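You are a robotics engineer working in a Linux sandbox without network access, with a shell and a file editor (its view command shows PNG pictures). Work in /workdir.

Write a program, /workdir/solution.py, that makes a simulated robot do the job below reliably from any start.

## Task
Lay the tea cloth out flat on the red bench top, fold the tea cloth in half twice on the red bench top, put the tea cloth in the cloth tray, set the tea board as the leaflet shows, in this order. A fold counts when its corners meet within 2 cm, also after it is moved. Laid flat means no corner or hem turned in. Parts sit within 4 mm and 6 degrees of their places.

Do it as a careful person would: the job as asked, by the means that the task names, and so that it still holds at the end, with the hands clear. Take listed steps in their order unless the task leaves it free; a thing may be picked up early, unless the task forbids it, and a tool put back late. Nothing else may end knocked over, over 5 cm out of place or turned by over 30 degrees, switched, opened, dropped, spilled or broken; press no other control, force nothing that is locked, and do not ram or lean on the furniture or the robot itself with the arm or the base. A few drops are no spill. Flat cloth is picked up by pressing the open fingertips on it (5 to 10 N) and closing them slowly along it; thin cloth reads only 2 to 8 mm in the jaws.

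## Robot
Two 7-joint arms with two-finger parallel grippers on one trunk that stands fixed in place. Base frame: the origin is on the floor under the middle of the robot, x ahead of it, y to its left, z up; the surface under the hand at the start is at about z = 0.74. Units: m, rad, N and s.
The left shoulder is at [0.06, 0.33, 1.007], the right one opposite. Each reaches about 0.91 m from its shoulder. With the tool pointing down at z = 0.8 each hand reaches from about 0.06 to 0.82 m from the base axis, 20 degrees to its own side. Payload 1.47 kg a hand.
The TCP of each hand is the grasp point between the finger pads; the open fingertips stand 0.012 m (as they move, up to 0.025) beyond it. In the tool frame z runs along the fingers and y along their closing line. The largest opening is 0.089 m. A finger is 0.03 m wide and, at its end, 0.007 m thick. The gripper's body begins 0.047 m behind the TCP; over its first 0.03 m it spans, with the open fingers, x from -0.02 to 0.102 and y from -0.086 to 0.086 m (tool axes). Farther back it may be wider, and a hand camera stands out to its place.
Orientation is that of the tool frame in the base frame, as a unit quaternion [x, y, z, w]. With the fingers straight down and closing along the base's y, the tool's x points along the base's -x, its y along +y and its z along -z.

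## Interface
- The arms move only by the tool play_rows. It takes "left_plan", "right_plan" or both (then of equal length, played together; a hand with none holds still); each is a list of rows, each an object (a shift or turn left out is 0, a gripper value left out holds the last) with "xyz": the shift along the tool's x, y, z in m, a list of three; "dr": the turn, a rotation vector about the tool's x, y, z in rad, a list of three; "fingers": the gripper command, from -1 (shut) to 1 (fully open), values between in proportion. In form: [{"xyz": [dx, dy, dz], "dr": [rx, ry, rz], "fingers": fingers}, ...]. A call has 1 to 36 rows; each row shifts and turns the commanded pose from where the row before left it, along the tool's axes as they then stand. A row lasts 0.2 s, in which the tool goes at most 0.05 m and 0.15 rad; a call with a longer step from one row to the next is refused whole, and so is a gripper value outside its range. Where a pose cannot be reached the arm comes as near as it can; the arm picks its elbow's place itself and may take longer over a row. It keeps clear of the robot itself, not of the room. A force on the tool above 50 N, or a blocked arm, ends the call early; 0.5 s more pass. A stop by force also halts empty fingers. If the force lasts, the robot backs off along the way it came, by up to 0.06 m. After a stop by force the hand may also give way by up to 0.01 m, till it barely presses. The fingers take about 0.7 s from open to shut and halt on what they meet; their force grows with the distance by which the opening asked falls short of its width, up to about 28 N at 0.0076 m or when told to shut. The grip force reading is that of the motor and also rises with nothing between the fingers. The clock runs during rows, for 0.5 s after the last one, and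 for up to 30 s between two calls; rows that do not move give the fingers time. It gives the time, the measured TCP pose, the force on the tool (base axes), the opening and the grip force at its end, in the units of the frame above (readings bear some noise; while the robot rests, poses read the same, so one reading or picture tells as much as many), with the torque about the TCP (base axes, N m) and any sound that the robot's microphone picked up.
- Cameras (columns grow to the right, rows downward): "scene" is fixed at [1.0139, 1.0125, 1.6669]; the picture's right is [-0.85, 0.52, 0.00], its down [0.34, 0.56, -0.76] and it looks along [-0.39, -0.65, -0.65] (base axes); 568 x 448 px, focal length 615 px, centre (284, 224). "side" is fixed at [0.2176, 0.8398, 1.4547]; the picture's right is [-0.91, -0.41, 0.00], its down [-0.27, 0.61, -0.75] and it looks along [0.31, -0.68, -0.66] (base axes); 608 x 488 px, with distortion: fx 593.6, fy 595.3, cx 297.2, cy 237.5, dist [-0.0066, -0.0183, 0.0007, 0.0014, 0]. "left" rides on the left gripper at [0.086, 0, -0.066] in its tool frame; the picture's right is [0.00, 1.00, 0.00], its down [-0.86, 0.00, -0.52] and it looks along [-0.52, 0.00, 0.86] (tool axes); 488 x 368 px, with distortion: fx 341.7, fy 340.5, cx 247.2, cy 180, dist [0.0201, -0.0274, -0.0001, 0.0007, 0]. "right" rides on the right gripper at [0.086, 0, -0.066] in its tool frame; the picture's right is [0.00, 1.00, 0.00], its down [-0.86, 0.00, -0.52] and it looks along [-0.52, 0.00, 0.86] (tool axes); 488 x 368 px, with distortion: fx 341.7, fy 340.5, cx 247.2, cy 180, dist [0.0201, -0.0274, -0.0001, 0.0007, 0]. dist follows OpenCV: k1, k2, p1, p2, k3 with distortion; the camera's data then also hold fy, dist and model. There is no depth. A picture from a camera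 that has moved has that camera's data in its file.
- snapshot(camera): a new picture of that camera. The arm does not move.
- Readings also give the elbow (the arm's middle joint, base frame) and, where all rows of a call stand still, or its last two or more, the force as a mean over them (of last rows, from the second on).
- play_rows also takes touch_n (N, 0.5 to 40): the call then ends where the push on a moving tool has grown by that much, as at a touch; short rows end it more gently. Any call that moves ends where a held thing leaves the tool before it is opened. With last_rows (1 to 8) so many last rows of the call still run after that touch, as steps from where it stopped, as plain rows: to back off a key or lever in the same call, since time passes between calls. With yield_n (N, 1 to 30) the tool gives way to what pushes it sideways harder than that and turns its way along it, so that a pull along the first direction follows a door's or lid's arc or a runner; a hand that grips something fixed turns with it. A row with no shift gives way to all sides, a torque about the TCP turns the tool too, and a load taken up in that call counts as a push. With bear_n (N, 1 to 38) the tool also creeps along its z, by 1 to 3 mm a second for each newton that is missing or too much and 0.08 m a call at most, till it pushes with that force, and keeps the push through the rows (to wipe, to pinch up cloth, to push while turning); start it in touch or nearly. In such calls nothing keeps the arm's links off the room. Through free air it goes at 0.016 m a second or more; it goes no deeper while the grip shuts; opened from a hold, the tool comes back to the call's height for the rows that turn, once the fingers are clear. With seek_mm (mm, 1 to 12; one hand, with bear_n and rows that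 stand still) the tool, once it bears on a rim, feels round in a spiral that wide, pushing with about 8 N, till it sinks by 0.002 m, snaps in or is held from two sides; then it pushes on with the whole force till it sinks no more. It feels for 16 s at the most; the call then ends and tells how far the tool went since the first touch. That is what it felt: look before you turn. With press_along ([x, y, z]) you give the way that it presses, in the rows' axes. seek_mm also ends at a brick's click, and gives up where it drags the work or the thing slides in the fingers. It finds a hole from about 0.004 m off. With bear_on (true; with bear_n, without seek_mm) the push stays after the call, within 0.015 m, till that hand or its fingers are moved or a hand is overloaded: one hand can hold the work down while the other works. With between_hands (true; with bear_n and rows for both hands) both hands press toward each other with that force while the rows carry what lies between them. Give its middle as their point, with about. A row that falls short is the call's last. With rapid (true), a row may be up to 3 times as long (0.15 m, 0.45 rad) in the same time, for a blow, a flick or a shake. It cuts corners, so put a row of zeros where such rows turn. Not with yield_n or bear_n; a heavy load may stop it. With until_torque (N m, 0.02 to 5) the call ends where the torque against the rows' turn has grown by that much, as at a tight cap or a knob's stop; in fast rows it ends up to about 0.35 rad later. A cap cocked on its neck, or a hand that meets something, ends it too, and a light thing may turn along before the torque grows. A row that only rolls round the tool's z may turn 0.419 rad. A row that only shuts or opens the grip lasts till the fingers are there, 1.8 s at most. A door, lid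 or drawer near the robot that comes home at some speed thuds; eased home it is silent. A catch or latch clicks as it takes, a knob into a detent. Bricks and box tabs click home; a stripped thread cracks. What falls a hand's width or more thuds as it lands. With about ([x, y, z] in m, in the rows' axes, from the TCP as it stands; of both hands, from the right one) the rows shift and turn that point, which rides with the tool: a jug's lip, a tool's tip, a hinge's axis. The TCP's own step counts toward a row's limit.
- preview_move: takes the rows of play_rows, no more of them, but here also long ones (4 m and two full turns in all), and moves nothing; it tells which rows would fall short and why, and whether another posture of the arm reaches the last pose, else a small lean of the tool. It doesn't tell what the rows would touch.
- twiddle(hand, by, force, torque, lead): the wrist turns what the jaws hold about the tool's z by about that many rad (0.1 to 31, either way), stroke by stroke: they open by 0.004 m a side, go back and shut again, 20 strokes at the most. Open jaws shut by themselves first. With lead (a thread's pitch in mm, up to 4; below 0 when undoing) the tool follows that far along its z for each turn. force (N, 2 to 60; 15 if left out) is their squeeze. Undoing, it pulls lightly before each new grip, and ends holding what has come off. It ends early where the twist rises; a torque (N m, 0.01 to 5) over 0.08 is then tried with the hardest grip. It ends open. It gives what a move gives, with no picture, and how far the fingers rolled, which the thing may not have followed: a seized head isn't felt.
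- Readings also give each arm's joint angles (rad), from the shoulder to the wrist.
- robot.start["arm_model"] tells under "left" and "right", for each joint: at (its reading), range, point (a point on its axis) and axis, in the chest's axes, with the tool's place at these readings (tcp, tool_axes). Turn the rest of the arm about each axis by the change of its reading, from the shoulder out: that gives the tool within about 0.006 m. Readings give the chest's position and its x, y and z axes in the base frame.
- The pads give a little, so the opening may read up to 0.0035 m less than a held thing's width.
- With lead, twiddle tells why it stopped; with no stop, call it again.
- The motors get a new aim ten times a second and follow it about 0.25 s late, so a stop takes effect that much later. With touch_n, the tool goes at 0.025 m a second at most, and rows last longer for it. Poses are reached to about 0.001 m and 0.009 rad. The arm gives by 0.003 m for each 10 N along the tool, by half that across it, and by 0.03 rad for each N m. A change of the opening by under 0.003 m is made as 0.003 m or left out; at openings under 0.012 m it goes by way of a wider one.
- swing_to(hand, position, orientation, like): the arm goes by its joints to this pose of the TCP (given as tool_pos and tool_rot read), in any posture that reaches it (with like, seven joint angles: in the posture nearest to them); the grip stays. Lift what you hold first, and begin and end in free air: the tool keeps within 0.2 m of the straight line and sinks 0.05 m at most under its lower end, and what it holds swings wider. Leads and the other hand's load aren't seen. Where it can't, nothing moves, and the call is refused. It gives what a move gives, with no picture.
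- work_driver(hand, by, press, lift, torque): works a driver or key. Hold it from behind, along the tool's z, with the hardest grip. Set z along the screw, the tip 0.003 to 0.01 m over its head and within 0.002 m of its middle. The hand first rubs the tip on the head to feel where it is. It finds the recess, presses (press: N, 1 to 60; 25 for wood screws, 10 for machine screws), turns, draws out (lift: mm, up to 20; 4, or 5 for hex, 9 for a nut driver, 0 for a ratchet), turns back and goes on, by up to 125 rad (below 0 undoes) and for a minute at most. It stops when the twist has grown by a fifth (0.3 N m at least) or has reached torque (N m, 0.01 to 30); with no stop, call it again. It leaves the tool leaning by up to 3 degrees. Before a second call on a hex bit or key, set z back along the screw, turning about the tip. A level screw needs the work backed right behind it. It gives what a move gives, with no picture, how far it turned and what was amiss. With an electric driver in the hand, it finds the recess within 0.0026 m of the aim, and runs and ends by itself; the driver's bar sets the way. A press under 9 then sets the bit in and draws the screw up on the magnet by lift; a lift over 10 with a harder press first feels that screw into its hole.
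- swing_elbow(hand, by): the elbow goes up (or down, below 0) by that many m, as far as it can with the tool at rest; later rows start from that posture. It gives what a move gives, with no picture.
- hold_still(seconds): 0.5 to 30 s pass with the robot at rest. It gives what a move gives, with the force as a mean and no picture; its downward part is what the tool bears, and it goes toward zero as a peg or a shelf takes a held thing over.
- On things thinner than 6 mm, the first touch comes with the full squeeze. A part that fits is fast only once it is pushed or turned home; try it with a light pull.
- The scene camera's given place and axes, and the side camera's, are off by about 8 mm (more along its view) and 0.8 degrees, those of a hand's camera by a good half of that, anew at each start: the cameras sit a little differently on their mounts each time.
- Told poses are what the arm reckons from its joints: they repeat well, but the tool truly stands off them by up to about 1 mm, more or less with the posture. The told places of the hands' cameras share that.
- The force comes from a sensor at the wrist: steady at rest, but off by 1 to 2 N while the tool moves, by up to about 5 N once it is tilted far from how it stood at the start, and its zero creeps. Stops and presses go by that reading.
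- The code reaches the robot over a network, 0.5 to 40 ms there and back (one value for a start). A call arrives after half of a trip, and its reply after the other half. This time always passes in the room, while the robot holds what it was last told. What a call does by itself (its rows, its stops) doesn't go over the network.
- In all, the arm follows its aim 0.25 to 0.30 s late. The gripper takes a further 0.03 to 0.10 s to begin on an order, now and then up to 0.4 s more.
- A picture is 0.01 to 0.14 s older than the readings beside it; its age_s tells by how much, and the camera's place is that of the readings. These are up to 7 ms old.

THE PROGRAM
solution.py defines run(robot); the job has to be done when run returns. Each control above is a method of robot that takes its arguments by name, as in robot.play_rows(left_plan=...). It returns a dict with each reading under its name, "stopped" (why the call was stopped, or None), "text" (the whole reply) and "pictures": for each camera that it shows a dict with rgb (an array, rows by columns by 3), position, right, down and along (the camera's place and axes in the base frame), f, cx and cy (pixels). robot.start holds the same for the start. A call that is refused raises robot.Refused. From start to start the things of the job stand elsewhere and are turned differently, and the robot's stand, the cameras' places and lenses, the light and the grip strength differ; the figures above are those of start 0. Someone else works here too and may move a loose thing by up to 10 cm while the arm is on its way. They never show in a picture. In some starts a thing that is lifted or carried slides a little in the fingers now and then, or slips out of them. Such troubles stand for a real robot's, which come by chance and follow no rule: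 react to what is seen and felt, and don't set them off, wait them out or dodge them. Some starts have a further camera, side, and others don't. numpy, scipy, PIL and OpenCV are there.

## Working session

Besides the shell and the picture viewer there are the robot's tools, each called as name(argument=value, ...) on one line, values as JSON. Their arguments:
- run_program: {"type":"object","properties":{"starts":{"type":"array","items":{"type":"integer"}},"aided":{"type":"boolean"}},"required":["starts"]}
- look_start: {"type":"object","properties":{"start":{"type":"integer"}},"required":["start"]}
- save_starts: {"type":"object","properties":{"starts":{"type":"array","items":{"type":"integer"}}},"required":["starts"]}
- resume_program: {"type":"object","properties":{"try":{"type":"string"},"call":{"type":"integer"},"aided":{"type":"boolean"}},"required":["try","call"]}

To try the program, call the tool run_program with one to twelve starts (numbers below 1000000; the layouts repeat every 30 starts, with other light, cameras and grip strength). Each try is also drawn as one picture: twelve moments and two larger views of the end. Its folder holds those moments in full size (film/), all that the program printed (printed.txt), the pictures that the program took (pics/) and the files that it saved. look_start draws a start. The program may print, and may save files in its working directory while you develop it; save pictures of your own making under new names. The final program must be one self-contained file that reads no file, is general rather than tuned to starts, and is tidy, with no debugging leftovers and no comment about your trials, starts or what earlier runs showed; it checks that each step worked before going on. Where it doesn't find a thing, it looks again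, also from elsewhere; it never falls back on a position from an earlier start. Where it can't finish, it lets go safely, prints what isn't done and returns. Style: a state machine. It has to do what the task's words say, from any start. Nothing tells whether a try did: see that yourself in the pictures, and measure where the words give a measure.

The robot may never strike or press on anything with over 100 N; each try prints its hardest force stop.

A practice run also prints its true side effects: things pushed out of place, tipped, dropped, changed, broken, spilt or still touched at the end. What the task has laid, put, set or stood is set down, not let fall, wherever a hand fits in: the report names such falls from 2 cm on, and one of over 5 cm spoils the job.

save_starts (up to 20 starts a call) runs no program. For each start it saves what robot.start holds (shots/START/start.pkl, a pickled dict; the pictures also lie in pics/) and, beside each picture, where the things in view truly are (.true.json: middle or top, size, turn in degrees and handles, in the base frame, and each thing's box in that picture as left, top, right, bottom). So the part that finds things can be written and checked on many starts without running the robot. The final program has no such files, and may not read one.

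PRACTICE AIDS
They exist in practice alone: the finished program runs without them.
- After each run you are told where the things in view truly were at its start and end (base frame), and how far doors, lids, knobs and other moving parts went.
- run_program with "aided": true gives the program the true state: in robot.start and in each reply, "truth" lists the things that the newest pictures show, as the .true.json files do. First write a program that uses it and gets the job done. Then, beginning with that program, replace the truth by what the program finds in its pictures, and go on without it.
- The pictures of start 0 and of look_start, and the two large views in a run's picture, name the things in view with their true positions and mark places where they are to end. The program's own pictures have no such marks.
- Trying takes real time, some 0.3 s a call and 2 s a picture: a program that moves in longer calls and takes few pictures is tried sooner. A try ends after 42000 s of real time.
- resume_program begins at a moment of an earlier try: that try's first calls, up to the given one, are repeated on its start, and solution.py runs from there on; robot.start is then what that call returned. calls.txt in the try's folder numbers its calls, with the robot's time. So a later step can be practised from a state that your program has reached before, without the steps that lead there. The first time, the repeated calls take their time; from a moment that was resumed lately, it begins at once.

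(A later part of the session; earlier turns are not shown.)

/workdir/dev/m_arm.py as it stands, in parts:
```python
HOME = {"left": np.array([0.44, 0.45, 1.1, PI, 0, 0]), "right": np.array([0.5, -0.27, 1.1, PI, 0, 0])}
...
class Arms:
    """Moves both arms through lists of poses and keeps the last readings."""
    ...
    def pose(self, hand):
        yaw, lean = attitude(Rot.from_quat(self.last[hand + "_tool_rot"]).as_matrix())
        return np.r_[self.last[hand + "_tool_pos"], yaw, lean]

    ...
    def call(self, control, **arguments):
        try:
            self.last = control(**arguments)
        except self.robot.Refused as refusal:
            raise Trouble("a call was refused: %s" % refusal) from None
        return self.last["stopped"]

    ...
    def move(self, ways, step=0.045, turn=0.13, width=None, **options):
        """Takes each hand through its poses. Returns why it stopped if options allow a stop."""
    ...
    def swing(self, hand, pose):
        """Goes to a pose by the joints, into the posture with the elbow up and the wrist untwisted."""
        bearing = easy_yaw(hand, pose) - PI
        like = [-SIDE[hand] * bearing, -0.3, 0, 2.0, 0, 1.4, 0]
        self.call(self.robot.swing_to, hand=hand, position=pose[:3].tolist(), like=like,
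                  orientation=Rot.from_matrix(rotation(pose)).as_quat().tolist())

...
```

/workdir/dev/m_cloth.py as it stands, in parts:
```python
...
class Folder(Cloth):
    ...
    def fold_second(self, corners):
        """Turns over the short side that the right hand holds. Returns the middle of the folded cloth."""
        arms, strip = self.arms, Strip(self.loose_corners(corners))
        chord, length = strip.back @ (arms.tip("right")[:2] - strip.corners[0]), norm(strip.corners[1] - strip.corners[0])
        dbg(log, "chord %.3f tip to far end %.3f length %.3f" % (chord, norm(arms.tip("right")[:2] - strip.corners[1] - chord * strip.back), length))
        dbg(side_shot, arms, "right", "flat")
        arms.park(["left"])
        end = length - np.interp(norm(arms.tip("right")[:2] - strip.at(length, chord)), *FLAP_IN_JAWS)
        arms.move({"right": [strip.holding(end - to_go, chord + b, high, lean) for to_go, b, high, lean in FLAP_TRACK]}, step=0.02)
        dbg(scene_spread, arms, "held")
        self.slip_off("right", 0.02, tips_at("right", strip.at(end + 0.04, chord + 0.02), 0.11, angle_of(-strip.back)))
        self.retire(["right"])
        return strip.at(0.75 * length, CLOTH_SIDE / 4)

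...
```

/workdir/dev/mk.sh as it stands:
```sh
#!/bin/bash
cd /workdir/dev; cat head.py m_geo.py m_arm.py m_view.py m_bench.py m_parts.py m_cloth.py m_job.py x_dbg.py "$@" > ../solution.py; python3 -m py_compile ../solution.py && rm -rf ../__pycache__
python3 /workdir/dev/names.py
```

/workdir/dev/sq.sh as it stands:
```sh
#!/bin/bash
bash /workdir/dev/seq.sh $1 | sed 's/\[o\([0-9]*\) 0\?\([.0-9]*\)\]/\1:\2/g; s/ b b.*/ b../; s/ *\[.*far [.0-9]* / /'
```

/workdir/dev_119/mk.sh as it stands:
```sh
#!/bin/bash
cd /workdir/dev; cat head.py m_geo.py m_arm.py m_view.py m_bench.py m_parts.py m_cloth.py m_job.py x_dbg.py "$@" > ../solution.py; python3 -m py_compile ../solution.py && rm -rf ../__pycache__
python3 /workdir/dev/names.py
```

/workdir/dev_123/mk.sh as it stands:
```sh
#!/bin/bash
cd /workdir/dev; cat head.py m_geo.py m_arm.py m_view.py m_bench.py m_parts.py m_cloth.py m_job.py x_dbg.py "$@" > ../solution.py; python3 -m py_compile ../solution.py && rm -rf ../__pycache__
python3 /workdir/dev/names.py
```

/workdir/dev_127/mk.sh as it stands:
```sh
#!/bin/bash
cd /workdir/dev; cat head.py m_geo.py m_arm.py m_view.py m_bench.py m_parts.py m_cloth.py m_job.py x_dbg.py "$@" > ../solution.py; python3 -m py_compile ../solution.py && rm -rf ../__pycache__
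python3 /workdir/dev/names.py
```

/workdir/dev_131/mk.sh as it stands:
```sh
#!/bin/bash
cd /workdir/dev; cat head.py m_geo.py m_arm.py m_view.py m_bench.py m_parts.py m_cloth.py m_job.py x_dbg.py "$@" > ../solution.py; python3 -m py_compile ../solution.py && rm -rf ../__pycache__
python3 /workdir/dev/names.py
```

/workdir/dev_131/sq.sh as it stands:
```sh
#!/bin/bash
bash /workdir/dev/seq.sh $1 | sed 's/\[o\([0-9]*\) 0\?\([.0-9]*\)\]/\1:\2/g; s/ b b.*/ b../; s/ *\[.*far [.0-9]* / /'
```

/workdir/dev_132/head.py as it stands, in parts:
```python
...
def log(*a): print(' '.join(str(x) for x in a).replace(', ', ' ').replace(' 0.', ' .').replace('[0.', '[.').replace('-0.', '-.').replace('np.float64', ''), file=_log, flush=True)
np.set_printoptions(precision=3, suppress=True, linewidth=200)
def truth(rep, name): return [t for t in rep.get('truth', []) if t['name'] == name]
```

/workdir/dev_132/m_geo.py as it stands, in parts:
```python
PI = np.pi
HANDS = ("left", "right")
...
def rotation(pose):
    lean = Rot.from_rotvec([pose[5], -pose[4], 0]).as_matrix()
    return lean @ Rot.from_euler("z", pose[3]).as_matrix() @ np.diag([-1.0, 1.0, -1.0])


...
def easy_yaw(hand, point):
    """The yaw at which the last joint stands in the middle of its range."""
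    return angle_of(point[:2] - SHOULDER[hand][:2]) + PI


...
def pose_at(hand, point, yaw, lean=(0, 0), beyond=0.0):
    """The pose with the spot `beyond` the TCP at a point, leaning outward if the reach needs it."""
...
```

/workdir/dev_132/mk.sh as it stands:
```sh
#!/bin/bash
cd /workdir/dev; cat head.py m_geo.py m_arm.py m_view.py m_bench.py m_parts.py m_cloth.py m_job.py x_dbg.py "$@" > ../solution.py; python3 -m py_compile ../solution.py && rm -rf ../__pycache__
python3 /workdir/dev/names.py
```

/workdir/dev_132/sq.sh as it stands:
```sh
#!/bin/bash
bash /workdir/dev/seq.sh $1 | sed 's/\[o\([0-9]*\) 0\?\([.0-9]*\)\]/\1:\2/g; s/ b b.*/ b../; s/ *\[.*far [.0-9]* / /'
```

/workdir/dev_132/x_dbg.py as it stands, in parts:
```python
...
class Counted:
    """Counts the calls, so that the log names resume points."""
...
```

run_program(starts=[414,415,416,417,418,419,420,422,424,426,435,439], aided=true)

```text
start 414: the program ran to its end; ended at 948 s after 455 calls; force stops 0; side effects: none; picture: runs/133_start414/film.png
truly, at the start (base frame, m): tea cloth middle [0.564, 0.074, 0.756], its own corners [[0.572, 0.166, 0.745], [0.509, 0.107, 0.742], [0.489, 0.039, 0.751], [0.618, 0.04, 0.741]], 25% lying open; red bench top top [0.675, 0.08, 0.74], turned -90.0 degrees; tray top [0.604, 0.427, 0.745], turned -98.0 degrees; tea board middle [0.38, 0.402, 0.751], turned -89.0 degrees; brewing pot middle [0.358, -0.353, 0.771], turned -105.0 degrees; leaf caddy middle [0.76, -0.22, 0.772], turned 23.0 degrees; tasting cup middle [0.332, 0.196, 0.759], turned 97.0 degrees; tasting cup middle [0.605, -0.215, 0.759], turned 14.0 degrees; tasting cup middle [0.357, 0.045, 0.759], turned -95.0 degrees; tasting cup middle [0.635, -0.443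, 0.759], turned -17.0 degrees; tea strainer middle [0.478, -0.196, 0.762], turned -110.0 degrees; pot lid middle [0.369, -0.26, 0.755], turned 165.0 degrees; cloth tray middle [0.604, 0.427, 0.749], turned -98.0 degrees
truly, at the end (base frame, m): tea cloth middle [0.612, 0.424, 0.75], its own corners [[0.529, 0.36, 0.749], [0.537, 0.359, 0.752], [0.54, 0.365, 0.746], [0.539, 0.363, 0.748]], 26% lying open; red bench top top [0.675, 0.08, 0.74], turned -90.0 degrees; tray top [0.606, 0.433, 0.745], turned -97.0 degrees; tea board middle [0.38, 0.402, 0.751], turned -89.0 degrees; brewing pot middle [0.348, -0.382, 0.771], turned -113.0 degrees; leaf caddy middle [0.76, -0.22, 0.772], turned 23.0 degrees; tasting cup middle [0.321, 0.6, 0.759], turned 169.0 degrees; tasting cup middle [0.606, -0.279, 0.759], turned 5.0 degrees; tasting cup middle [0.421, 0.6, 0.759], turned -14.0 degrees; tasting cup middle [0.635, -0.443, 0.759], turned -17.0 degrees; tea strainer middle [0.548, -0.381, 0.762], turned -134.0 degrees; pot lid middle [0.449, -0.382, 0.755], turned 140.0 degrees; cloth tray middle [0.606, 0.433, 0.749], turned -97.0 degrees

start 415: the program ran to its end; ended at 1001 s after 500 calls; force stops 0; side effects: none; picture: runs/133_start415/film.png
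truly, at the start (base frame, m): tea cloth middle [0.535, 0.108, 0.759], its own corners [[0.483, 0.192, 0.747], [0.488, 0.1, 0.741], [0.511, 0.005, 0.741], [0.618, 0.164, 0.741]], 23% lying open; red bench top top [0.675, 0.08, 0.74], turned -90.0 degrees; tray top [0.681, 0.317, 0.745], turned -104.0 degrees; tea board middle [0.38, 0.41, 0.751], turned -88.0 degrees; brewing pot middle [0.352, -0.065, 0.771], turned 36.0 degrees; leaf caddy middle [0.575, -0.282, 0.772], turned -20.0 degrees; tasting cup middle [0.657, -0.192, 0.759], turned -150.0 degrees; tasting cup middle [0.442, -0.268, 0.759], turned -45.0 degrees; tasting cup middle [0.537, -0.207, 0.759], turned 41.0 degrees; tasting cup middle [0.349, -0.247, 0.759], turned -170.0 degrees; tea strainer middle [0.471, -0.373, 0.762], turned 54.0 degrees; pot lid middle [0.635, -0.033, 0.755], turned 13.0 degrees; cloth tray middle [0.681, 0.317, 0.749], turned -104.0 degrees
truly, at the end (base frame, m): tea cloth middle [0.469, -0.001, 0.744], its own corners [[0.604, -0.146, 0.741], [0.558, 0.127, 0.748], [0.328, 0.134, 0.741], [0.344, -0.135, 0.744]], 81% lying open; red bench top top [0.675, 0.08, 0.74], turned -90.0 degrees; tray top [0.683, 0.323, 0.745], turned -104.0 degrees; tea board middle [0.38, 0.41, 0.751], turned -88.0 degrees; brewing pot middle [0.618, 0.54, 0.771], turned 110.0 degrees; leaf caddy middle [0.575, -0.282, 0.772], turned -20.0 degrees; tasting cup middle [0.678, -0.419, 0.759], turned 171.0 degrees; tasting cup middle [0.418, -0.459, 0.759], turned -74.0 degrees; tasting cup middle [0.578, -0.378, 0.759], turned 33.0 degrees; tasting cup middle [0.357, -0.379, 0.759], turned 166.0 degrees; tea strainer middle [0.471, -0.373, 0.762], turned 54.0 degrees; pot lid middle [0.519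, 0.5, 0.755], turned 69.0 degrees

start 416: the program ran to its end; ended at 886 s after 462 calls; force stops 0; side effects: none; picture: runs/133_start416/film.png
truly, at the start (base frame, m): tea cloth middle [0.506, 0.021, 0.76], its own corners [[0.474, 0.107, 0.746], [0.467, 0.01, 0.741], [0.492, -0.084, 0.741], [0.573, 0.053, 0.741]], 19% lying open; red bench top top [0.675, -0.02, 0.74], turned -90.0 degrees; tray top [0.704, 0.314, 0.745], turned -92.0 degrees; tea board middle [0.396, 0.25, 0.751], turned -81.0 degrees; brewing pot middle [0.436, -0.248, 0.771], turned 36.0 degrees; leaf caddy middle [0.429, -0.158, 0.772], turned 171.0 degrees; tasting cup middle [0.565, -0.183, 0.759], turned 76.0 degrees; tasting cup middle [0.345, -0.409, 0.759], turned 12.0 degrees; tasting cup middle [0.568, -0.253, 0.759], turned 91.0 degrees; tasting cup middle [0.327, -0.133, 0.759], turned 22.0 degrees; tea strainer middle [0.648, -0.229, 0.762], turned 40.0 degrees; pot lid middle [0.525, -0.391, 0.755], turned -57.0 degrees; cloth tray middle [0.704, 0.314, 0.749], turned -92.0 degrees
truly, at the end (base frame, m): tea cloth middle [0.705, 0.31, 0.749], its own corners [[0.632, 0.241, 0.748], [0.635, 0.243, 0.75], [0.638, 0.239, 0.751], [0.635, 0.241, 0.746]], 26% lying open; red bench top top [0.675, -0.02, 0.74], turned -90.0 degrees; tray top [0.705, 0.321, 0.745], turned -91.0 degrees; tea board middle [0.396, 0.25, 0.751], turned -81.0 degrees; brewing pot middle [0.44, -0.46, 0.771], turned -18.0 degrees; leaf caddy middle [0.498, 0.439, 0.772], turned -122.0 degrees; tasting cup middle [0.559, -0.501, 0.759], turned 43.0 degrees; tasting cup middle [0.34, -0.461, 0.759], turned 4.0 degrees; tasting cup middle [0.68, -0.441, 0.759], turned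 17.0 degrees; tasting cup middle [0.339, 0.44, 0.759], turned 103.0 degrees; tea strainer middle [0.742, -0.362, 0.762], turned -83.0 degrees; pot lid middle [0.579, -0.401, 0.755], turned -58.0 degrees
clear: the grip on the strainer is not right

start 417: the program ran to its end; ended at 761 s after 392 calls; force stops 0; side effects: none; picture: runs/133_start417/film.png
truly, at the start (base frame, m): tea cloth middle [0.516, 0.282, 0.759], its own corners [[0.504, 0.376, 0.744], [0.46, 0.3, 0.744], [0.454, 0.199, 0.741], [0.634, 0.306, 0.741]], 28% lying open; red bench top top [0.625, 0.28, 0.74], turned -90.0 degrees; tray top [0.606, 0.6, 0.745], turned -94.0 degrees; tea board middle [0.342, 0.6, 0.751], turned -86.0 degrees; brewing pot middle [0.572, -0.035, 0.771], turned -6.0 degrees; leaf caddy middle [0.459, 0.013, 0.772], turned -119.0 degrees; tasting cup middle [0.296, -0.093, 0.759], turned 174.0 degrees; tasting cup middle [0.317, 0.234, 0.759], turned 19.0 degrees; tasting cup middle [0.366, 0.041, 0.759], turned -64.0 degrees; tasting cup middle [0.283, 0.109, 0.759], turned -162.0 degrees; tea strainer middle [0.472, -0.129, 0.762], turned 133.0 degrees; pot lid middle [0.327, 0.311, 0.755], turned -24.0 degrees; cloth tray middle [0.606, 0.6, 0.749], turned -94.0 degrees; leaflet middle [0.774, 0.197, 0.873], turned -98.0 degrees
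truly, at the end (base frame, m): tea cloth middle [0.608, 0.604, 0.75], its own corners [[0.535, 0.542, 0.748], [0.526, 0.544, 0.749], [0.53, 0.542, 0.751], [0.538, 0.544, 0.746]], 26% lying open; red bench top top [0.625, 0.28, 0.74], turned -90.0 degrees; tray top [0.606, 0.612, 0.745], turned -94.0 degrees; tea board middle [0.342, 0.6, 0.751], turned -86.0 degrees; brewing pot middle [0.695, -0.122, 0.771], turned -30.0 degrees; leaf caddy middle [0.28, -0.301, 0.772], turned -151.0 degrees; tasting cup middle [0.653, -0.301, 0.759], turned 132.0 degrees; tasting cup middle [0.4, 0.4, 0.759], turned 50.0 degrees; tasting cup middle [0.392, 0.784, 0.759], turned 33.0 degrees; tasting cup middle [0.321, 0.419, 0.759], turned -164.0 degrees; tea strainer middle [0.554, -0.301, 0.762], turned 110.0 degrees; pot lid middle [0.327, 0.311, 0.755], turned -24.0 degrees; cloth tray middle [0.606, 0.612, 0.749], turned -94.0 degrees
clear: the left hand fell short

start 418: the program ran to its end; ended at 651 s after 341 calls; force stops 0; side effects: none; picture: runs/133_start418/film.png
truly, at the start (base frame, m): tea cloth middle [0.562, 0.1, 0.757], its own corners [[0.577, 0.195, 0.743], [0.512, 0.129, 0.741], [0.49, 0.04, 0.741], [0.669, 0.096, 0.741]], 25% lying open; red bench top top [0.675, 0.08, 0.74], turned -90.0 degrees; tray top [0.703, 0.423, 0.745], turned -68.0 degrees; tea board middle [0.369, 0.37, 0.751], turned -89.0 degrees; brewing pot middle [0.55, -0.251, 0.771], turned 57.0 degrees; leaf caddy middle [0.358, 0.108, 0.772], turned 148.0 degrees; tasting cup middle [0.349, -0.052, 0.759], turned 163.0 degrees; tasting cup middle [0.37, -0.362, 0.759], turned 101.0 degrees; tasting cup middle [0.463, -0.113, 0.759], turned -127.0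 degrees; tasting cup middle [0.65, -0.141, 0.759], turned -133.0 degrees; tea strainer middle [0.453, -0.296, 0.762], turned -172.0 degrees; pot lid middle [0.394, -0.203, 0.755], turned -98.0 degrees; leaflet middle [0.86, -0.015, 0.873], turned -102.0 degrees
truly, at the end (base frame, m): tea cloth middle [0.693, 0.423, 0.749], its own corners [[0.601, 0.461, 0.748], [0.603, 0.462, 0.749], [0.601, 0.46, 0.751], [0.603, 0.461, 0.746]], 26% lying open; red bench top top [0.675, 0.08, 0.74], turned -90.0 degrees; tray top [0.703, 0.423, 0.745], turned -68.0 degrees; tea board middle [0.369, 0.37, 0.751], turned -89.0 degrees; brewing pot middle [0.577, -0.28, 0.771], turned 54.0 degrees; leaf caddy middle [0.48, 0.56, 0.772], turned -147.0 degrees; tasting cup middle [0.58, 0.6, 0.759], turned -116.0 degrees; tasting cup middle [0.37, -0.362, 0.759], turned 101.0 degrees; tasting cup middle [0.381, 0.58, 0.759], turned -38.0 degrees; tasting cup middle [0.677, -0.32, 0.759], turned -173.0 degrees; tea strainer middle [0.476, -0.379, 0.762], turned 176.0 degrees; pot lid middle [0.577, -0.379, 0.755], turned -125.0 degrees

start 419: the program ran to its end; ended at 788 s after 395 calls; force stops 0; side effects: none; picture: runs/133_start419/film.png
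truly, at the start (base frame, m): tea cloth middle [0.496, -0.135, 0.758], its own corners [[0.48, -0.046, 0.75], [0.439, -0.127, 0.745], [0.437, -0.219, 0.741], [0.611, -0.11, 0.741]], 25% lying open; red bench top top [0.675, -0.12, 0.74], turned -90.0 degrees; tray top [0.731, 0.177, 0.745], turned -99.0 degrees; tea board middle [0.399, 0.239, 0.751], turned -94.0 degrees; brewing pot middle [0.512, -0.354, 0.771], turned 55.0 degrees; leaf caddy middle [0.389, -0.379, 0.772], turned -7.0 degrees; tasting cup middle [0.332, 0.011, 0.759], turned 18.0 degrees; tasting cup middle [0.351, -0.623, 0.759], turned 91.0 degrees; tasting cup middle [0.369, -0.228, 0.759], turned 51.0 degrees; tasting cup middle [0.382, -0.469, 0.759], turned 95.0 degrees; tea strainer middle [0.65, -0.438, 0.762], turned 83.0 degrees; pot lid middle [0.503, -0.507, 0.755], turned -164.0 degrees
truly, at the end (base frame, m): tea cloth middle [0.734, 0.181, 0.75], its own corners [[0.648, 0.133, 0.748], [0.644, 0.137, 0.749], [0.646, 0.134, 0.75], [0.651, 0.135, 0.746]], 26% lying open; red bench top top [0.675, -0.12, 0.74], turned -90.0 degrees; tray top [0.733, 0.188, 0.745], turned -99.0 degrees; tea board middle [0.399, 0.239, 0.751], turned -94.0 degrees; brewing pot middle [0.522, 0.163, 0.771], turned 103.0 degrees; leaf caddy middle [0.421, -0.5, 0.772], turned -1.0 degrees; tasting cup middle [0.541, 0.28, 0.759], turned 62.0 degrees; tasting cup middle [0.351, -0.623, 0.759], turned 91.0 degrees; tasting cup middle [0.56, 0.38, 0.759], turned 117.0 degrees; tasting cup middle [0.365, -0.558, 0.759], turned 99.0 degrees; tea strainer middle [0.65, -0.438, 0.762], turned 83.0 degrees; pot lid middle [0.503, -0.507, 0.755], turned -164.0 degrees
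clear: the grip on the cup is not right

start 420: the program ran to its end; ended at 664 s after 335 calls; force stops 0; side effects: none; picture: runs/133_start420/film.png
truly, at the start (base frame, m): tea cloth middle [0.613, 0.03, 0.757], its own corners [[0.593, 0.125, 0.745], [0.565, 0.027, 0.741], [0.568, -0.066, 0.741], [0.719, 0.053, 0.741]], 29% lying open; red bench top top [0.725, 0.03, 0.74], turned -90.0 degrees; tray top [0.667, 0.33, 0.745], turned -78.0 degrees; tea board middle [0.428, 0.399, 0.751], turned -85.0 degrees; brewing pot middle [0.789, -0.32, 0.771], turned -50.0 degrees; leaf caddy middle [0.468, -0.125, 0.772], turned -96.0 degrees; tasting cup middle [0.495, -0.243, 0.759], turned -28.0 degrees; tasting cup middle [0.338, -0.113, 0.759], turned 161.0 degrees; tasting cup middle [0.583, -0.18, 0.759], turned -25.0 degrees; tasting cup middle [0.595, -0.495, 0.759], turned -45.0 degrees; tea strainer middle [0.736, -0.121, 0.762], turned 23.0 degrees; pot lid middle [0.415, -0.363, 0.755], turned -73.0 degrees; cloth tray middle [0.667, 0.33, 0.749], turned -78.0 degrees
truly, at the end (base frame, m): tea cloth middle [0.663, 0.34, 0.75], its own corners [[0.602, 0.264, 0.749], [0.594, 0.266, 0.751], [0.595, 0.265, 0.752], [0.606, 0.266, 0.746]], 26% lying open; red bench top top [0.725, 0.03, 0.74], turned -90.0 degrees; tray top [0.664, 0.344, 0.745], turned -78.0 degrees; tea board middle [0.428, 0.399, 0.751], turned -85.0 degrees; brewing pot middle [0.789, -0.32, 0.771], turned -50.0 degrees; leaf caddy middle [0.58, 0.521, 0.772], turned -28.0 degrees; tasting cup middle [0.599, -0.28, 0.759], turned -31.0 degrees; tasting cup middle [0.38, 0.601, 0.759], turned -103.0 degrees; tasting cup middle [0.58, -0.38, 0.759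], turned -43.0 degrees; tasting cup middle [0.595, -0.495, 0.759], turned -45.0 degrees; tea strainer middle [0.699, -0.28, 0.762], turned 9.0 degrees; pot lid middle [0.415, -0.363, 0.755], turned -73.0 degrees

start 422: the program ran to its end; ended at 933 s after 468 calls; force stops 0; side effects: none; picture: runs/133_start422/film.png
truly, at the start (base frame, m): tea cloth middle [0.424, 0.334, 0.759], its own corners [[0.407, 0.413, 0.743], [0.387, 0.328, 0.741], [0.393, 0.232, 0.741], [0.518, 0.34, 0.741]], 22% lying open; red bench top top [0.575, 0.28, 0.74], turned -90.0 degrees; tray top [0.554, 0.641, 0.745], turned -116.0 degrees; tea board middle [0.299, 0.61, 0.751], turned -94.0 degrees; brewing pot middle [0.317, 0.136, 0.771], turned -165.0 degrees; leaf caddy middle [0.346, -0.098, 0.772], turned -159.0 degrees; tasting cup middle [0.232, 0.026, 0.759], turned -165.0 degrees; tasting cup middle [0.417, 0.095, 0.759], turned 100.0 degrees; tasting cup middle [0.251, -0.13, 0.759], turned 33.0 degrees; tasting cup middle [0.302, 0.021, 0.759], turned -10.0 degrees; tea strainer middle [0.578, -0.057, 0.762], turned 58.0 degrees; pot lid middle [0.278, 0.4, 0.755], turned -163.0 degrees; cloth tray middle [0.554, 0.641, 0.749], turned -116.0 degrees
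truly, at the end (base frame, m): tea cloth middle [0.553, 0.642, 0.75], its own corners [[0.458, 0.62, 0.748], [0.469, 0.61, 0.751], [0.457, 0.611, 0.746], [0.458, 0.611, 0.748]], 25% lying open; red bench top top [0.575, 0.28, 0.74], turned -90.0 degrees; tray top [0.554, 0.641, 0.745], turned -116.0 degrees; tea board middle [0.299, 0.61, 0.751], turned -94.0 degrees; brewing pot middle [0.302, 0.323, 0.771], turned -168.0 degrees; leaf caddy middle [0.582, -0.28, 0.772], turned 167.0 degrees; tasting cup middle [0.241, 0.284, 0.759], turned -122.0 degrees; tasting cup middle [0.3, 0.819, 0.759], turned -162.0 degrees; tasting cup middle [0.239, -0.28, 0.759], turned 15.0 degrees; tasting cup middle [0.4, 0.8, 0.759], turned 94.0 degrees; tea strainer middle [0.683, -0.28, 0.762], turned 34.0 degrees; pot lid middle [0.278, 0.4, 0.755], turned -163.0 degrees; cloth tray middle [0.554, 0.641, 0.749], turned -116.0 degrees
stow: the left hand fell short
letting go: the left hand fell short

start 424: the program ran to its end; ended at 763 s after 390 calls; force stops 0; side effects: none; picture: runs/133_start424/film.png
truly, at the start (base frame, m): tea cloth middle [0.512, -0.081, 0.756], its own corners [[0.51, 0.021, 0.741], [0.454, -0.047, 0.744], [0.437, -0.14, 0.741], [0.605, -0.126, 0.741]], 27% lying open; red bench top top [0.625, -0.07, 0.74], turned -90.0 degrees; tray top [0.699, 0.259, 0.745], turned -92.0 degrees; tea board middle [0.334, 0.207, 0.751], turned 79.0 degrees; brewing pot middle [0.441, -0.252, 0.771], turned -2.0 degrees; leaf caddy middle [0.265, -0.307, 0.772], turned -83.0 degrees; tasting cup middle [0.608, -0.369, 0.759], turned 133.0 degrees; tasting cup middle [0.276, -0.528, 0.759], turned 102.0 degrees; tasting cup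 middle [0.648, -0.234, 0.759], turned 61.0 degrees; tasting cup middle [0.465, -0.417, 0.759], turned -126.0 degrees; tea strainer middle [0.348, -0.268, 0.762], turned -31.0 degrees; pot lid middle [0.578, -0.532, 0.755], turned 126.0 degrees; cloth tray middle [0.699, 0.259, 0.749], turned -92.0 degrees
truly, at the end (base frame, m): tea cloth middle [0.702, 0.256, 0.75], its own corners [[0.633, 0.187, 0.748], [0.626, 0.19, 0.749], [0.631, 0.186, 0.75], [0.634, 0.189, 0.746]], 26% lying open; red bench top top [0.625, -0.07, 0.74], turned -90.0 degrees; tray top [0.7, 0.266, 0.745], turned -92.0 degrees; tea board middle [0.334, 0.207, 0.751], turned 79.0 degrees; brewing pot middle [0.46, 0.38, 0.771], turned 62.0 degrees; leaf caddy middle [0.499, 0.28, 0.772], turned -17.0 degrees; tasting cup middle [0.614, -0.418, 0.759], turned 132.0 degrees; tasting cup middle [0.276, -0.528, 0.759], turned 102.0 degrees; tasting cup middle [0.475, 0.155, 0.759], turned 100.0 degrees; tasting cup middle [0.473, -0.496, 0.759], turned -134.0 degrees; tea strainer middle [0.373, -0.497, 0.762], turned -73.0 degrees; pot lid middle [0.578, -0.532, 0.755], turned 126.0 degrees

start 426: the program ran to its end; ended at 1034 s after 543 calls; force stops 0; side effects: none; picture: runs/133_start426/film.png
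truly, at the start (base frame, m): tea cloth middle [0.676, 0.258, 0.758], its own corners [[0.63, 0.337, 0.748], [0.624, 0.245, 0.741], [0.65, 0.155, 0.741], [0.764, 0.299, 0.741]], 26% lying open; red bench top top [0.775, 0.23, 0.74], turned -90.0 degrees; tray top [0.775, 0.59, 0.745], turned -93.0 degrees; tea board middle [0.491, 0.565, 0.751], turned -93.0 degrees; brewing pot middle [0.536, 0.004, 0.771], turned -94.0 degrees; leaf caddy middle [0.66, -0.177, 0.772], turned -104.0 degrees; tasting cup middle [0.456, 0.228, 0.759], turned 170.0 degrees; tasting cup middle [0.505, 0.102, 0.759], turned 127.0 degrees; tasting cup middle [0.448, -0.082, 0.759], turned -120.0 degrees; tasting cup middle [0.713, 0.022, 0.759], turned 70.0 degrees; tea strainer middle [0.531, -0.151, 0.762], turned 78.0 degrees; pot lid middle [0.487, 0.324, 0.755], turned 27.0 degrees
truly, at the end (base frame, m): tea cloth middle [0.573, 0.089, 0.751], its own corners [[0.653, 0.082, 0.741], [0.63, 0.101, 0.742], [0.554, 0.133, 0.741], [0.633, 0.005, 0.741]], 27% lying open; red bench top top [0.775, 0.23, 0.74], turned -90.0 degrees; tray top [0.778, 0.599, 0.745], turned -96.0 degrees; tea board middle [0.491, 0.565, 0.751], turned -93.0 degrees; brewing pot middle [0.74, -0.34, 0.771], turned -130.0 degrees; leaf caddy middle [0.66, -0.299, 0.772], turned -116.0 degrees; tasting cup middle [0.439, 0.26, 0.759], turned 174.0 degrees; tasting cup middle [0.48, 0.76, 0.759], turned -163.0 degrees; tasting cup middle [0.621, -0.4, 0.759], turned -159.0 degrees; tasting cup middle [0.58, 0.76, 0.759], turned 142.0 degrees; tea strainer middle [0.521, -0.4, 0.762], turned 44.0 degrees; pot lid middle [0.463, 0.342, 0.755], turned 30.0 degrees
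clear: a move was stopped: stopped in row 7 (left hand): the held thing left the tool; the commanded pose is now the measured one
stow: the left hand fell short

start 435: the program ran to its end; ended at 833 s after 409 calls; force stops 0; side effects: none; picture: runs/133_start435/film.png
truly, at the start (base frame, m): tea cloth middle [0.482, 0.211, 0.76], its own corners [[0.463, 0.308, 0.743], [0.443, 0.218, 0.741], [0.44, 0.113, 0.741], [0.557, 0.185, 0.741]], 19% lying open; red bench top top [0.575, 0.23, 0.74], turned -90.0 degrees; tray top [0.516, 0.551, 0.745], turned -94.0 degrees; tea board middle [0.288, 0.514, 0.751], turned -85.0 degrees; brewing pot middle [0.24, 0.064, 0.771], turned -74.0 degrees; leaf caddy middle [0.359, -0.163, 0.772], turned 44.0 degrees; tasting cup middle [0.189, 0.148, 0.759], turned -170.0 degrees; tasting cup middle [0.319, 0.001, 0.759], turned -114.0 degrees; tasting cup middle [0.448, -0.217, 0.759], turned -163.0 degrees; tasting cup middle [0.52, 0.097, 0.759], turned 98.0 degrees; tea strainer middle [0.223, -0.05, 0.762], turned 58.0 degrees; pot lid middle [0.441, -0.048, 0.755], turned 89.0 degrees; leaflet middle [0.716, 0.172, 0.873], turned -85.0 degrees; cloth tray middle [0.516, 0.551, 0.749], turned -94.0 degrees
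truly, at the end (base frame, m): tea cloth middle [0.513, 0.566, 0.751], its own corners [[0.427, 0.52, 0.748], [0.425, 0.524, 0.748], [0.426, 0.522, 0.75], [0.43, 0.513, 0.746]], 25% lying open; red bench top top [0.575, 0.23, 0.74], turned -90.0 degrees; tray top [0.518, 0.562, 0.745], turned -94.0 degrees; tea board middle [0.288, 0.514, 0.751], turned -85.0 degrees; brewing pot middle [0.242, 0.722, 0.771], turned 47.0 degrees; leaf caddy middle [0.301, 0.322, 0.772], turned 83.0 degrees; tasting cup middle [0.342, -0.34, 0.759], turned 110.0 degrees; tasting cup middle [0.342, 0.742, 0.759], turned -7.0 degrees; tasting cup middle [0.24, -0.261, 0.759], turned 179.0 degrees; tasting cup middle [0.22, 0.321, 0.759], turned 15.0 degrees; tea strainer middle [0.442, -0.34, 0.762], turned -3.0 degrees; pot lid middle [0.522, -0.26, 0.755], turned 62.0 degrees; cloth tray middle [0.518, 0.562, 0.749], turned -94.0 degrees

start 439: the program ran to its end; ended at 1010 s after 491 calls; force stops 0; side effects: none; picture: runs/133_start439/film.png
truly, at the start (base frame, m): tea cloth middle [0.513, 0.277, 0.772], its own corners [[0.499, 0.378, 0.741], [0.469, 0.29, 0.751], [0.454, 0.177, 0.789], [0.584, 0.296, 0.742]], 21% lying open; red bench top top [0.725, 0.33, 0.74], turned -90.0 degrees; tray top [0.743, 0.666, 0.745], turned -115.0 degrees; tea board middle [0.434, 0.589, 0.751], turned -85.0 degrees; brewing pot middle [0.489, 0.17, 0.771], turned 23.0 degrees; leaf caddy middle [0.42, 0.052, 0.772], turned -146.0 degrees; tasting cup middle [0.587, 0.095, 0.759], turned -42.0 degrees; tasting cup middle [0.496, -0.021, 0.759], turned -179.0 degrees; tasting cup middle [0.714, 0.193, 0.759], turned 167.0 degrees; tasting cup middle [0.615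, -0.06, 0.759], turned -145.0 degrees; tea strainer middle [0.463, -0.167, 0.762], turned 120.0 degrees; pot lid middle [0.422, 0.328, 0.755], turned 110.0 degrees
truly, at the end (base frame, m): tea cloth middle [0.492, -0.19, 0.746], its own corners [[0.33, -0.117, 0.741], [0.428, -0.294, 0.741], [0.484, -0.197, 0.743], [0.509, -0.051, 0.742]], 50% lying open; red bench top top [0.725, 0.33, 0.74], turned -90.0 degrees; tray top [0.743, 0.666, 0.745], turned -115.0 degrees; tea board middle [0.434, 0.589, 0.751], turned -85.0 degrees; brewing pot middle [0.56, 0.76, 0.771], turned 154.0 degrees; leaf caddy middle [0.381, 0.779, 0.772], turned -53.0 degrees; tasting cup middle [0.38, 0.4, 0.759], turned -51.0 degrees; tasting cup middle [0.739, 0.219, 0.759], turned -150.0 degrees; tasting cup middle [0.378, 0.22, 0.759], turned 161.0 degrees; tasting cup middle [0.481, 0.819, 0.759], turned -82.0 degrees; tea strainer middle [0.483, 0.761, 0.762], turned -144.0 degrees; pot lid middle [0.38, 0.32, 0.755], turned 104.0 degrees
clear: the left hand fell short
letting go: the left hand fell short
clear: a move was stopped: stopped in row 5 (left hand): the held thing left the tool; the commanded pose is now the measured one
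draw_hem: the left hand fell short
```

```bash
cd /workdir; bash dev/sq.sh 133; for s in runs/133_*; do echo $s $(grep -A12 '^chord' $s/log.txt | grep -E '^chord|^ +max2d' | head -3 | sed 's/top.*//; s/tip to far end//; s/max2d//; s/max3d//; s/length.*//'); done; grep -h -B4 -A3 SHORT runs/133_start{422,426,417,439}/log.txt | cut -c1-250
```

```text
414 wall 1450  ccccccc 1:.25 sl 2:.29 D 3:.4 A 4:.81 S 5:.81 S 6:.8 E 7:.89 S 8:.95 S 9:.92 E 10:.93 S 11:.99 fold@367 <13> <13> stow@430 <13> judge_tray <12> survey
415 wall 1642  ccccccc 1:.23 sl 2:.26 D 3:.38 A 4:.85 S 5:.93 S 6:.98 S 7:.99 fold@288 <5> <5> stow@352 <5> judge_tray <5> survey c judge_tray <5> UP 19:.33 A 20:.41 D 21:.47 A
416 wall 1302  ccc !(grip on the) survey ccccccc 1:.19 sl 2:.23 D 3:.34 A 4:.84 S 5:.93 S 6:.98 S 7:1.0 fold@373 <6> <6> stow@437 <6> judge_tray <6> survey
417 wall 1202  cccccc !(left hand fell) survey cc 1:.28 sl 2:.3 D 3:.41 A 4:.9 S 5:.95 S 6:.98 fold@306 <10> <11> stow@367 <11> judge_tray <12> survey
418 wall 1092  cccccccc 1:.25 sl 2:.28 D 3:.4 A 4:.87 S 5:.98 fold@253 <4> <4> stow@316 <4> judge_tray <3> survey
419 wall 1238  c !(grip on the) survey ccccc 1:.25 sl 2:.29 D 3:.43 A 4:.89 S 5:.92 S 6:.97 S 7:.99 fold@308 <6> <6> stow@370 <6> judge_tray <7> survey
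420 wall 1133  cccccc 1:.29 sl 2:.31 D 3:.4 A 4:.89 S 5:.98 S 6:.99 fold@247 <11> <11> stow@310 <11> judge_tray <12> survey
422 wall 1497  cccccccc 1:.22 sl 2:.3 D 3:.37 A 4:.64 A 5:.77 A 6:.86 S 7:.98 S 8:.99 fold@317 <11> <10> stow@391 <10> !(left hand fell) ! survey c judge_tray <15> survey
424 wall 1233  ccccccc 1:.27 sl 2:.28 D 3:.44 A 4:.92 S 5:.98 S 6:1.0 fold@304 <9> <9> stow@365 <9> judge_tray <8> survey
426 wall 1660  c !(move was stopped:) survey cccccccc 1:.26 sl 2:.3 D 3:.39 A 4:.88 S 5:.98 S 6:.99 fold@326 <10> <10> stow@390 <10> !(left hand fell) survey c 16:.25 <92> stow@448 <92> judge_tray survey c judge_tray UP
435 wall 1298  ccccccccc 1:.19 sl 2:.28 D 3:.41 A 4:.89 S 5:.91 S 6:.97 S 7:1.0 fold@323 <7> <8> stow@384 <8> judge_tray <12> survey
439 wall 1280  ccccc !(left hand fell) ! survey cc !(move was stopped:) survey ccc 1:.24 sl 2:.24 sl 3:.24 D 4:.24 D 5:.24 D 6:.24 UP 7:.22 D 8:.28 sl 9:.3 D 10:.35 D 11:.34 D 12:.38 D 13:.38 UP 14:.35 D !(left hand fell) 15:.36 D 16:.39 D 17:.5 D 18:.5 D
runs/133_start414 chord .051 .256 13 13 [[-3 7 3] [-4 -1 6] [5 -4 1] [2 -3 3]] 13 14 [[-4 7 3] [-4 -1 7] [5 -3 1] [2 -3 3]]
runs/133_start415 chord .051 .253 5 6 [[-1 2 3] [0 1 5] [0 -3 6] [2 0 1]] 5 7 [[-1 2 3] [0 1 5] [-1 -3 6] [2 0 1]]
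runs/133_start416 chord .057 .254 6 6 [[-3 2 4] [3 0 5] [-1 -1 6] [0 0 1]] 6 6 [[-2 2 3] [3 -1 5] [-1 -1 6] [0 -1 1]]
runs/133_start417 chord .054 .259 10 10 [[1 -1 2] [0 6 4] [-4 -1 6] [4 -3 1]] 11 12 [[1 -1 2] [-1 6 4] [-4 0 6] [4 -4 1]]
runs/133_start418 chord .058 .254 4 6 [[-2 0 3] [2 0 4] [-1 1 6] [1 -1 1]] 4 6 [[-2 1 3] [2 1 4] [-1 1 6] [1 -2 1]]
runs/133_start419 chord .058 .256 6 8 [[-1 -1 3] [1 2 3] [-3 1 5] [2 -3 1]] 6 8 [[-1 -1 3] [1 2 3] [-3 1 5] [2 -3 1]]
runs/133_start420 chord .054 .255 11 13 [[-1 -3 4] [0 5 6] [-1 5 7] [1 -7 1]] 11 13 [[0 -3 4] [1 5 6] [-1 5 8] [1 -7 1]]
runs/133_start422 chord .055 .244 11 11 [[4 4 3] [0 -6 5] [-1 2 1] [-2 1 2]] 10 11 [[3 4 3] [0 -6 6] [-1 1 1] [-2 0 2]]
runs/133_start424 chord .058 .254 9 9 [[0 -2 3] [2 5 4] [-5 -1 6] [3 -1 1]] 9 10 [[0 -2 3] [2 5 3] [-5 -1 6] [3 -1 1]]
runs/133_start426 chord .056 .254 10 10 [[-3 -1 4] [4 3 4] [0 3 6] [-2 -5 1]] 10 10 [[-4 -1 4] [4 3 4] [0 3 6] [-2 -5 1]]
runs/133_start435 chord .056 .255 7 8 [[-3 -2 3] [3 3 4] [2 3 6] [-1 -4 1]] 8 8 [[-3 -2 3] [4 3 4] [2 3 5] [-2 -4 1]]
runs/133_start439
      max2d 10 max3d 11 [[3 4 3] [0 -6 6] [-1 1 1] [-2 0 2]] top .758
   shut | l [.453 .042 .743] w0.0078 
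   edge | l [.451 .042 .755] w0.007 
   in tray | l [.575 .678 .759] w0.0059 
SHORT left [ .582  .692  .811  2.667 -.043 -.082] [ .583  .69   .781  2.665 -.043 -.084] [-3.06 -1.477 1.621 1.243 1.459 1.648 -1.634]
TROUBLE the left hand fell short [.583 .69  .781] [ .49  -.456  1.08 ] call 408
SHORT left [ .583  .69   .9    2.665 -.043 -.084] [ .584  .688  .812  2.658 -.042 -.078] [-3.056 -1.468 1.548 1.236 1.475 1.714 -1.639]
TROUBLE in let_go the left hand fell short
SHORT left [ .584  .688  .862  2.658 -.042 -.078] [ .585  .688  .828  2.658 -.042 -.078] [-3.061 -1.442 1.538 1.22 1.456 1.737 -1.63]
> survey call 428 t 882.2 wall 1457
straighten right [ .365 -.131 -.602] [ .49  -.454  1.079]
survey 8 0
--
  o15 sides [149 147 146 145] area .253 cuts [2 2 1 4] dent 2 true (0.26 array([ 5  9  4 10]) array([ 6 10]))
      max2d 10 max3d 10 [[-4 -1 4] [4 3 4] [0 3 6] [-2 -5 1]] top .762
   shut | l [.511 .03  .743] w0.0064 
   edge | l [.508 .031 .753] w0.0064 
SHORT left [.812 .59  .779 1.638 .344 .147] [.794 .614 .805 1.911 .336 .127] [-3.061 -1.571 1.555 .82 1.719 1.251 -1.991]
TROUBLE the left hand fell short [.794 .614 .805] [ .491 -.503  1.08 ] call 404
straighten left [-2.468 -1.045  1.065] [.421 .58  1.078]
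> survey call 411 t 811.5 wall 1268
--
   hover [-.2  .3]
> clear call 137 t 222.3 wall 238
relay cup left [.373 .043] [.38 .8 ]
   carry 54 top .038 w .0436 lean 0 gap .010 [.422 .369 .829 3.25 ] [.38  .8   .781 4.115]
SHORT left [.38  .8   .789 4.115 .    .   ] [ .391  .783  .79  -2.204  .005  .003] [-3.06 -1.401 1.627 1.758 1.419 1.484 -.726]
   CARRY FAILED .0436 [ .391  .783  .79  -2.204  .005  .003] 253.5
TROUBLE the left hand fell short [.391 .783 .831] [ .489 -.453  1.081] call 151
straighten left [-2.368 -.887  1.124] [.421 .582 1.081]
--
   hover [ .6 -.4]
> clear call 124 t 233.3 wall 330
relay strainer left [ .46  -.162] [.4  .88]
   carry 73 top .057 w .0581 lean 0 gap .010 [.516 .712 .865 3.839] [.4   .88  .798 4.159]
SHORT left [.4   .88  .806 4.159 .    .   ] [ .483  .763  .851 -2.344  .003  .003] [-3.061 -1.326 1.583 1.508 1.326 1.571 -.63]
   CARRY FAILED .0581 [ .483  .763  .851 -2.344  .003  .003] 269.2
TROUBLE the left hand fell short [.482 .763 .849] [ .49  -.405  1.079] call 139
SHORT left [ .483  .763  .9   -2.344  .004  .002] [ .483  .762  .874 -2.344  .003  .003] [-3.061 -1.297 1.553 1.491 1.302 1.606 -.62]
TROUBLE in let_go the left hand fell short
SHORT left [ .483  .762  .924 -2.344  .003  .003] [ .485  .761  .891 -2.353  .01   .008] [-3.06 -1.18 1.632 1.485 1.183 1.538 -.597]
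> survey call 159 t 303.3 wall 406
survey 8 0
> clear call 190 t 342.1 wall 444
--
> draw_hem call 428 t 842.9 wall 1067
pairs 0 [['0/37' '3/54'] ['1/73' '2/37'] ['3/16' '0/36'] ['0/37' '1/39']]
draw cost 1.31
   pressed | l [ .467 -.048  .751] w0.0143 | r [ .507 -.034  .749] w0.0141 stopped in row 11 (r
SHORT left [ .51   .165  .775 -3.071  .    -.139] [ .402  .001  .763 -1.844  .293 -.25 ] [-2.194 -.321 3.054 2.522 .421 -.086 1.74]
TROUBLE the left hand fell short [.402 .001 .763] [ .51  -.04   .769] call 434
straighten left [-2.026  .848  2.014] [.419 .58  1.081]
> judge call 441 t 880.6 wall 1124
```

```bash
cd /workdir/dev; cat > e51.py <<'E'
STOP_AT, RESUME, CAP, CORNER_SHOTS, RESUMED_STOP = (), {}, 2500, False, ()
def run(robot):
    a = Arms(Counted(robot))
    for h in HANDS: a.swing(h, HOME[h])
    a.move({'right': pose_at('right', [0.49, -0.5, 1.08], PI)})
    def q(tag=''): log('  ', tag, a.pose('left')[:2], np.round(a.last['left_joint angles'], 2), np.round(a.last['left_elbow'], 2))
    def go(track, q3, mid=None, n=4, z=0.87):
        P = [pose_at('left', [x, y, z], yaw) for x, y, yaw in track]
        a.move({'left': pose_at('left', [*a.pose('left')[:2], 1.0], a.pose('left')[3])})
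        up = P[0] + [0, 0, 0.1, 0, 0, 0]
        a.call(a.robot.swing_to, hand='left', position=up[:3].tolist(), like=[-(easy_yaw('left', up) - PI) - q3, -0.3, q3, 2, 0, 1.4, 0], orientation=Rot.from_matrix(rotation(up)).as_quat().tolist())
        log('track', track[-1], 'q3', q3, 'mid', mid); q('swung')
        try:
            a.move({'left': P[0]}); q('start')
            for p in P[1:]:
                a.move({'left': p}, step=0.02); q()
                if mid:
                    a.call(a.robot.swing_elbow, hand='left', by=mid); q('elbow')
        except Trouble as e: log(e); q()
        with suppress(Trouble): a.swing('left', HOME['left'])
    A = [(.45, .04, 1.57), (.55, .15, 2.4), (.58, .3, 2.9), (.58, .45, 3.0), (.57, .58, 2.8), (.58, .69, 2.67)]
    B = [(.46, -.16, 2.3), (.48, .05, 2.6), (.46, .25, 2.9), (.45, .45, 3.3), (.45, .65, 3.7), (.4, .88, 4.15)]
    for T in (A, B):
        for q3, mid in ((0, None), (-.5, None), (.4, None), (0, .1)):
            go(T, q3, mid)
    go(B[::-1], 0)
E
bash mk.sh e51.py; cd ..; grep -B12 -A14 "^> judge_tray" runs/133_start415/log.txt | cut -c1-200 | head -40
```

```text
straighten right [ .278  .005 -.752] [ .488 -.549  1.083]
  o14 sides [145 148 147 145] area .250 cuts [7 3 2 3] dent 2 true (0.27 array([4 2 4 6]) array([6 5]))
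      max2d 5 max3d 6 [[-1 2 3] [0 1 5] [0 -3 6] [2 0 1]] top .76
  o15 sides [145 148 147 145] area .250 cuts [6 2 1 2] dent 2 true (0.27 array([4 2 4 7]) array([6 5]))
      max2d 5 max3d 7 [[-1 2 3] [0 1 5] [-1 -3 6] [2 0 1]] top .76
notch .008
> stow call 352 t 698.0 wall 1082
  o16 sides [145 148 147 145] area .251 cuts [6 4 2 3] dent 2 true (0.27 array([4 2 4 7]) array([6 5]))
      max2d 5 max3d 7 [[-1 2 3] [0 1 5] [-1 -3 6] [2 0 1]] top .76
   shut | l [.446 .05  .743] w0.0081 
   edge | l [.444 .05  .754] w0.0081 
   in tray | l [.689 .354 .757] w0.0063 
> judge_tray call 369 t 735.0 wall 1190
  o17 sides [150 152 148 148] area .261 cuts [7 4 3 2] dent 5 true (0.26 array([4 2 5 5]) array([6 4]))
      max2d 5 max3d 6 [[-2 0 8] [-1 1 9] [3 -1 11] [1 0 6]] top .763
notch .027
> survey call 376 t 743.7 wall 1197
ELBOW 407 [-.145 -.497  1.144] [ .548 -1.22  -.74 ] [ .347 -.565  1.138]
ELBOW 408 [-.145 -.497  1.144] [ .55 -1.22 -.74] [ .347 -.565  1.138]
ELBOW 410 [ .088 -.518  1.236] [ 1.44  -.7   -1.428] [ .621 -.559  1.139]
ELBOW 411 [ .087 -.518  1.236] [ 1.435 -.7   -1.424] [ .62  -.559  1.139]
ELBOW 413 [ .087 -.518  1.236] [ 1.435 -.7   -1.424] [ .62  -.559  1.139]
straighten left [-1.787 -.297  1.018] [.42  .58  1.081]
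ELBOW 414 [ .087 -.518  1.236] [ 1.435 -.7   -1.424] [ .62  -.559  1.139]
straighten right [ 1.435 -.7   -1.424] [ .62  -.559  1.139]
survey 8 0
> clear call 416 t 798.1 wall 1242
> judge_tray call 416 t 798.1 wall 1242
  o18 sides [149 152 148 148] area .261 cuts [8 3 3 1] dent 5 true (0.26 array([4 2 5 5]) array([6 4]))
      max2d 5 max3d 6 [[-2 0 8] [-1 1 9] [3 -1 11] [1 0 6]] top .763
notch .012
> shake_out call 423 t 807.9 wall 1249
   held | l [.644 .367 .768] w0.0052 
   held | l [.646 .368 .768] w0.0041 
> judge call 444 t 862.4 wall 1415
  o19 sides [147 288  71 285] area .332 cuts [ 6 20 12 20] dent 16 true (0.33 array([ 28 226  81 272]) array([254 240]))
tucks [(23 2.0 23) (30 2.2 59) (62 -2.7 177) (14 -2.0 149) (20 -1.2 28) (12 -.2 200) (160 .1 237) (31 .6 154)]
hems [(0.2 .5 1)]
> lay_anew call 448 t 872.3 wall 1420
hems [(0.2 .5 1)]
```

run_program(starts=[6], aided=true)

```text
start 6: the program ran to its end; ended at 193 s after 94 calls; force stops 0; side effects: none; picture: runs/134_start6/film.png
truly, at the start (base frame, m): tea cloth middle [0.676, 0.258, 0.758], its own corners [[0.63, 0.337, 0.748], [0.624, 0.245, 0.741], [0.65, 0.155, 0.741], [0.764, 0.299, 0.741]], 26% lying open; red bench top top [0.775, 0.23, 0.74], turned -90.0 degrees; tray top [0.775, 0.59, 0.745], turned -93.0 degrees; tea board middle [0.491, 0.565, 0.751], turned -93.0 degrees; brewing pot middle [0.536, 0.004, 0.771], turned -94.0 degrees; leaf caddy middle [0.66, -0.177, 0.772], turned -104.0 degrees; tasting cup middle [0.456, 0.228, 0.759], turned 170.0 degrees; tasting cup middle [0.505, 0.102, 0.759], turned 127.0 degrees; tasting cup middle [0.448, -0.082, 0.759], turned -120.0 degrees; tasting cup middle [0.713, 0.022, 0.759], turned 70.0 degrees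; tea strainer middle [0.531, -0.151, 0.762], turned 78.0 degrees; pot lid middle [0.487, 0.324, 0.755], turned 27.0 degrees
truly, at the end (base frame, m): tea cloth middle [0.676, 0.258, 0.758], its own corners [[0.63, 0.337, 0.748], [0.624, 0.245, 0.741], [0.65, 0.155, 0.741], [0.764, 0.299, 0.741]], 26% lying open; red bench top top [0.775, 0.23, 0.74], turned -90.0 degrees; tray top [0.775, 0.59, 0.745], turned -93.0 degrees; tea board middle [0.491, 0.565, 0.751], turned -93.0 degrees; brewing pot middle [0.536, 0.004, 0.771], turned -94.0 degrees; leaf caddy middle [0.66, -0.177, 0.772], turned -104.0 degrees; tasting cup middle [0.456, 0.228, 0.759], turned 170.0 degrees; tasting cup middle [0.505, 0.102, 0.759], turned 127.0 degrees; tasting cup middle [0.448, -0.082, 0.759], turned -120.0 degrees; tasting cup middle [0.713, 0.022, 0.759], turned 70.0 degrees; tea strainer middle [0.531, -0.151, 0.762], turned 78.0 degrees; pot lid middle [0.487, 0.324, 0.755], turned 27.0 degrees
```

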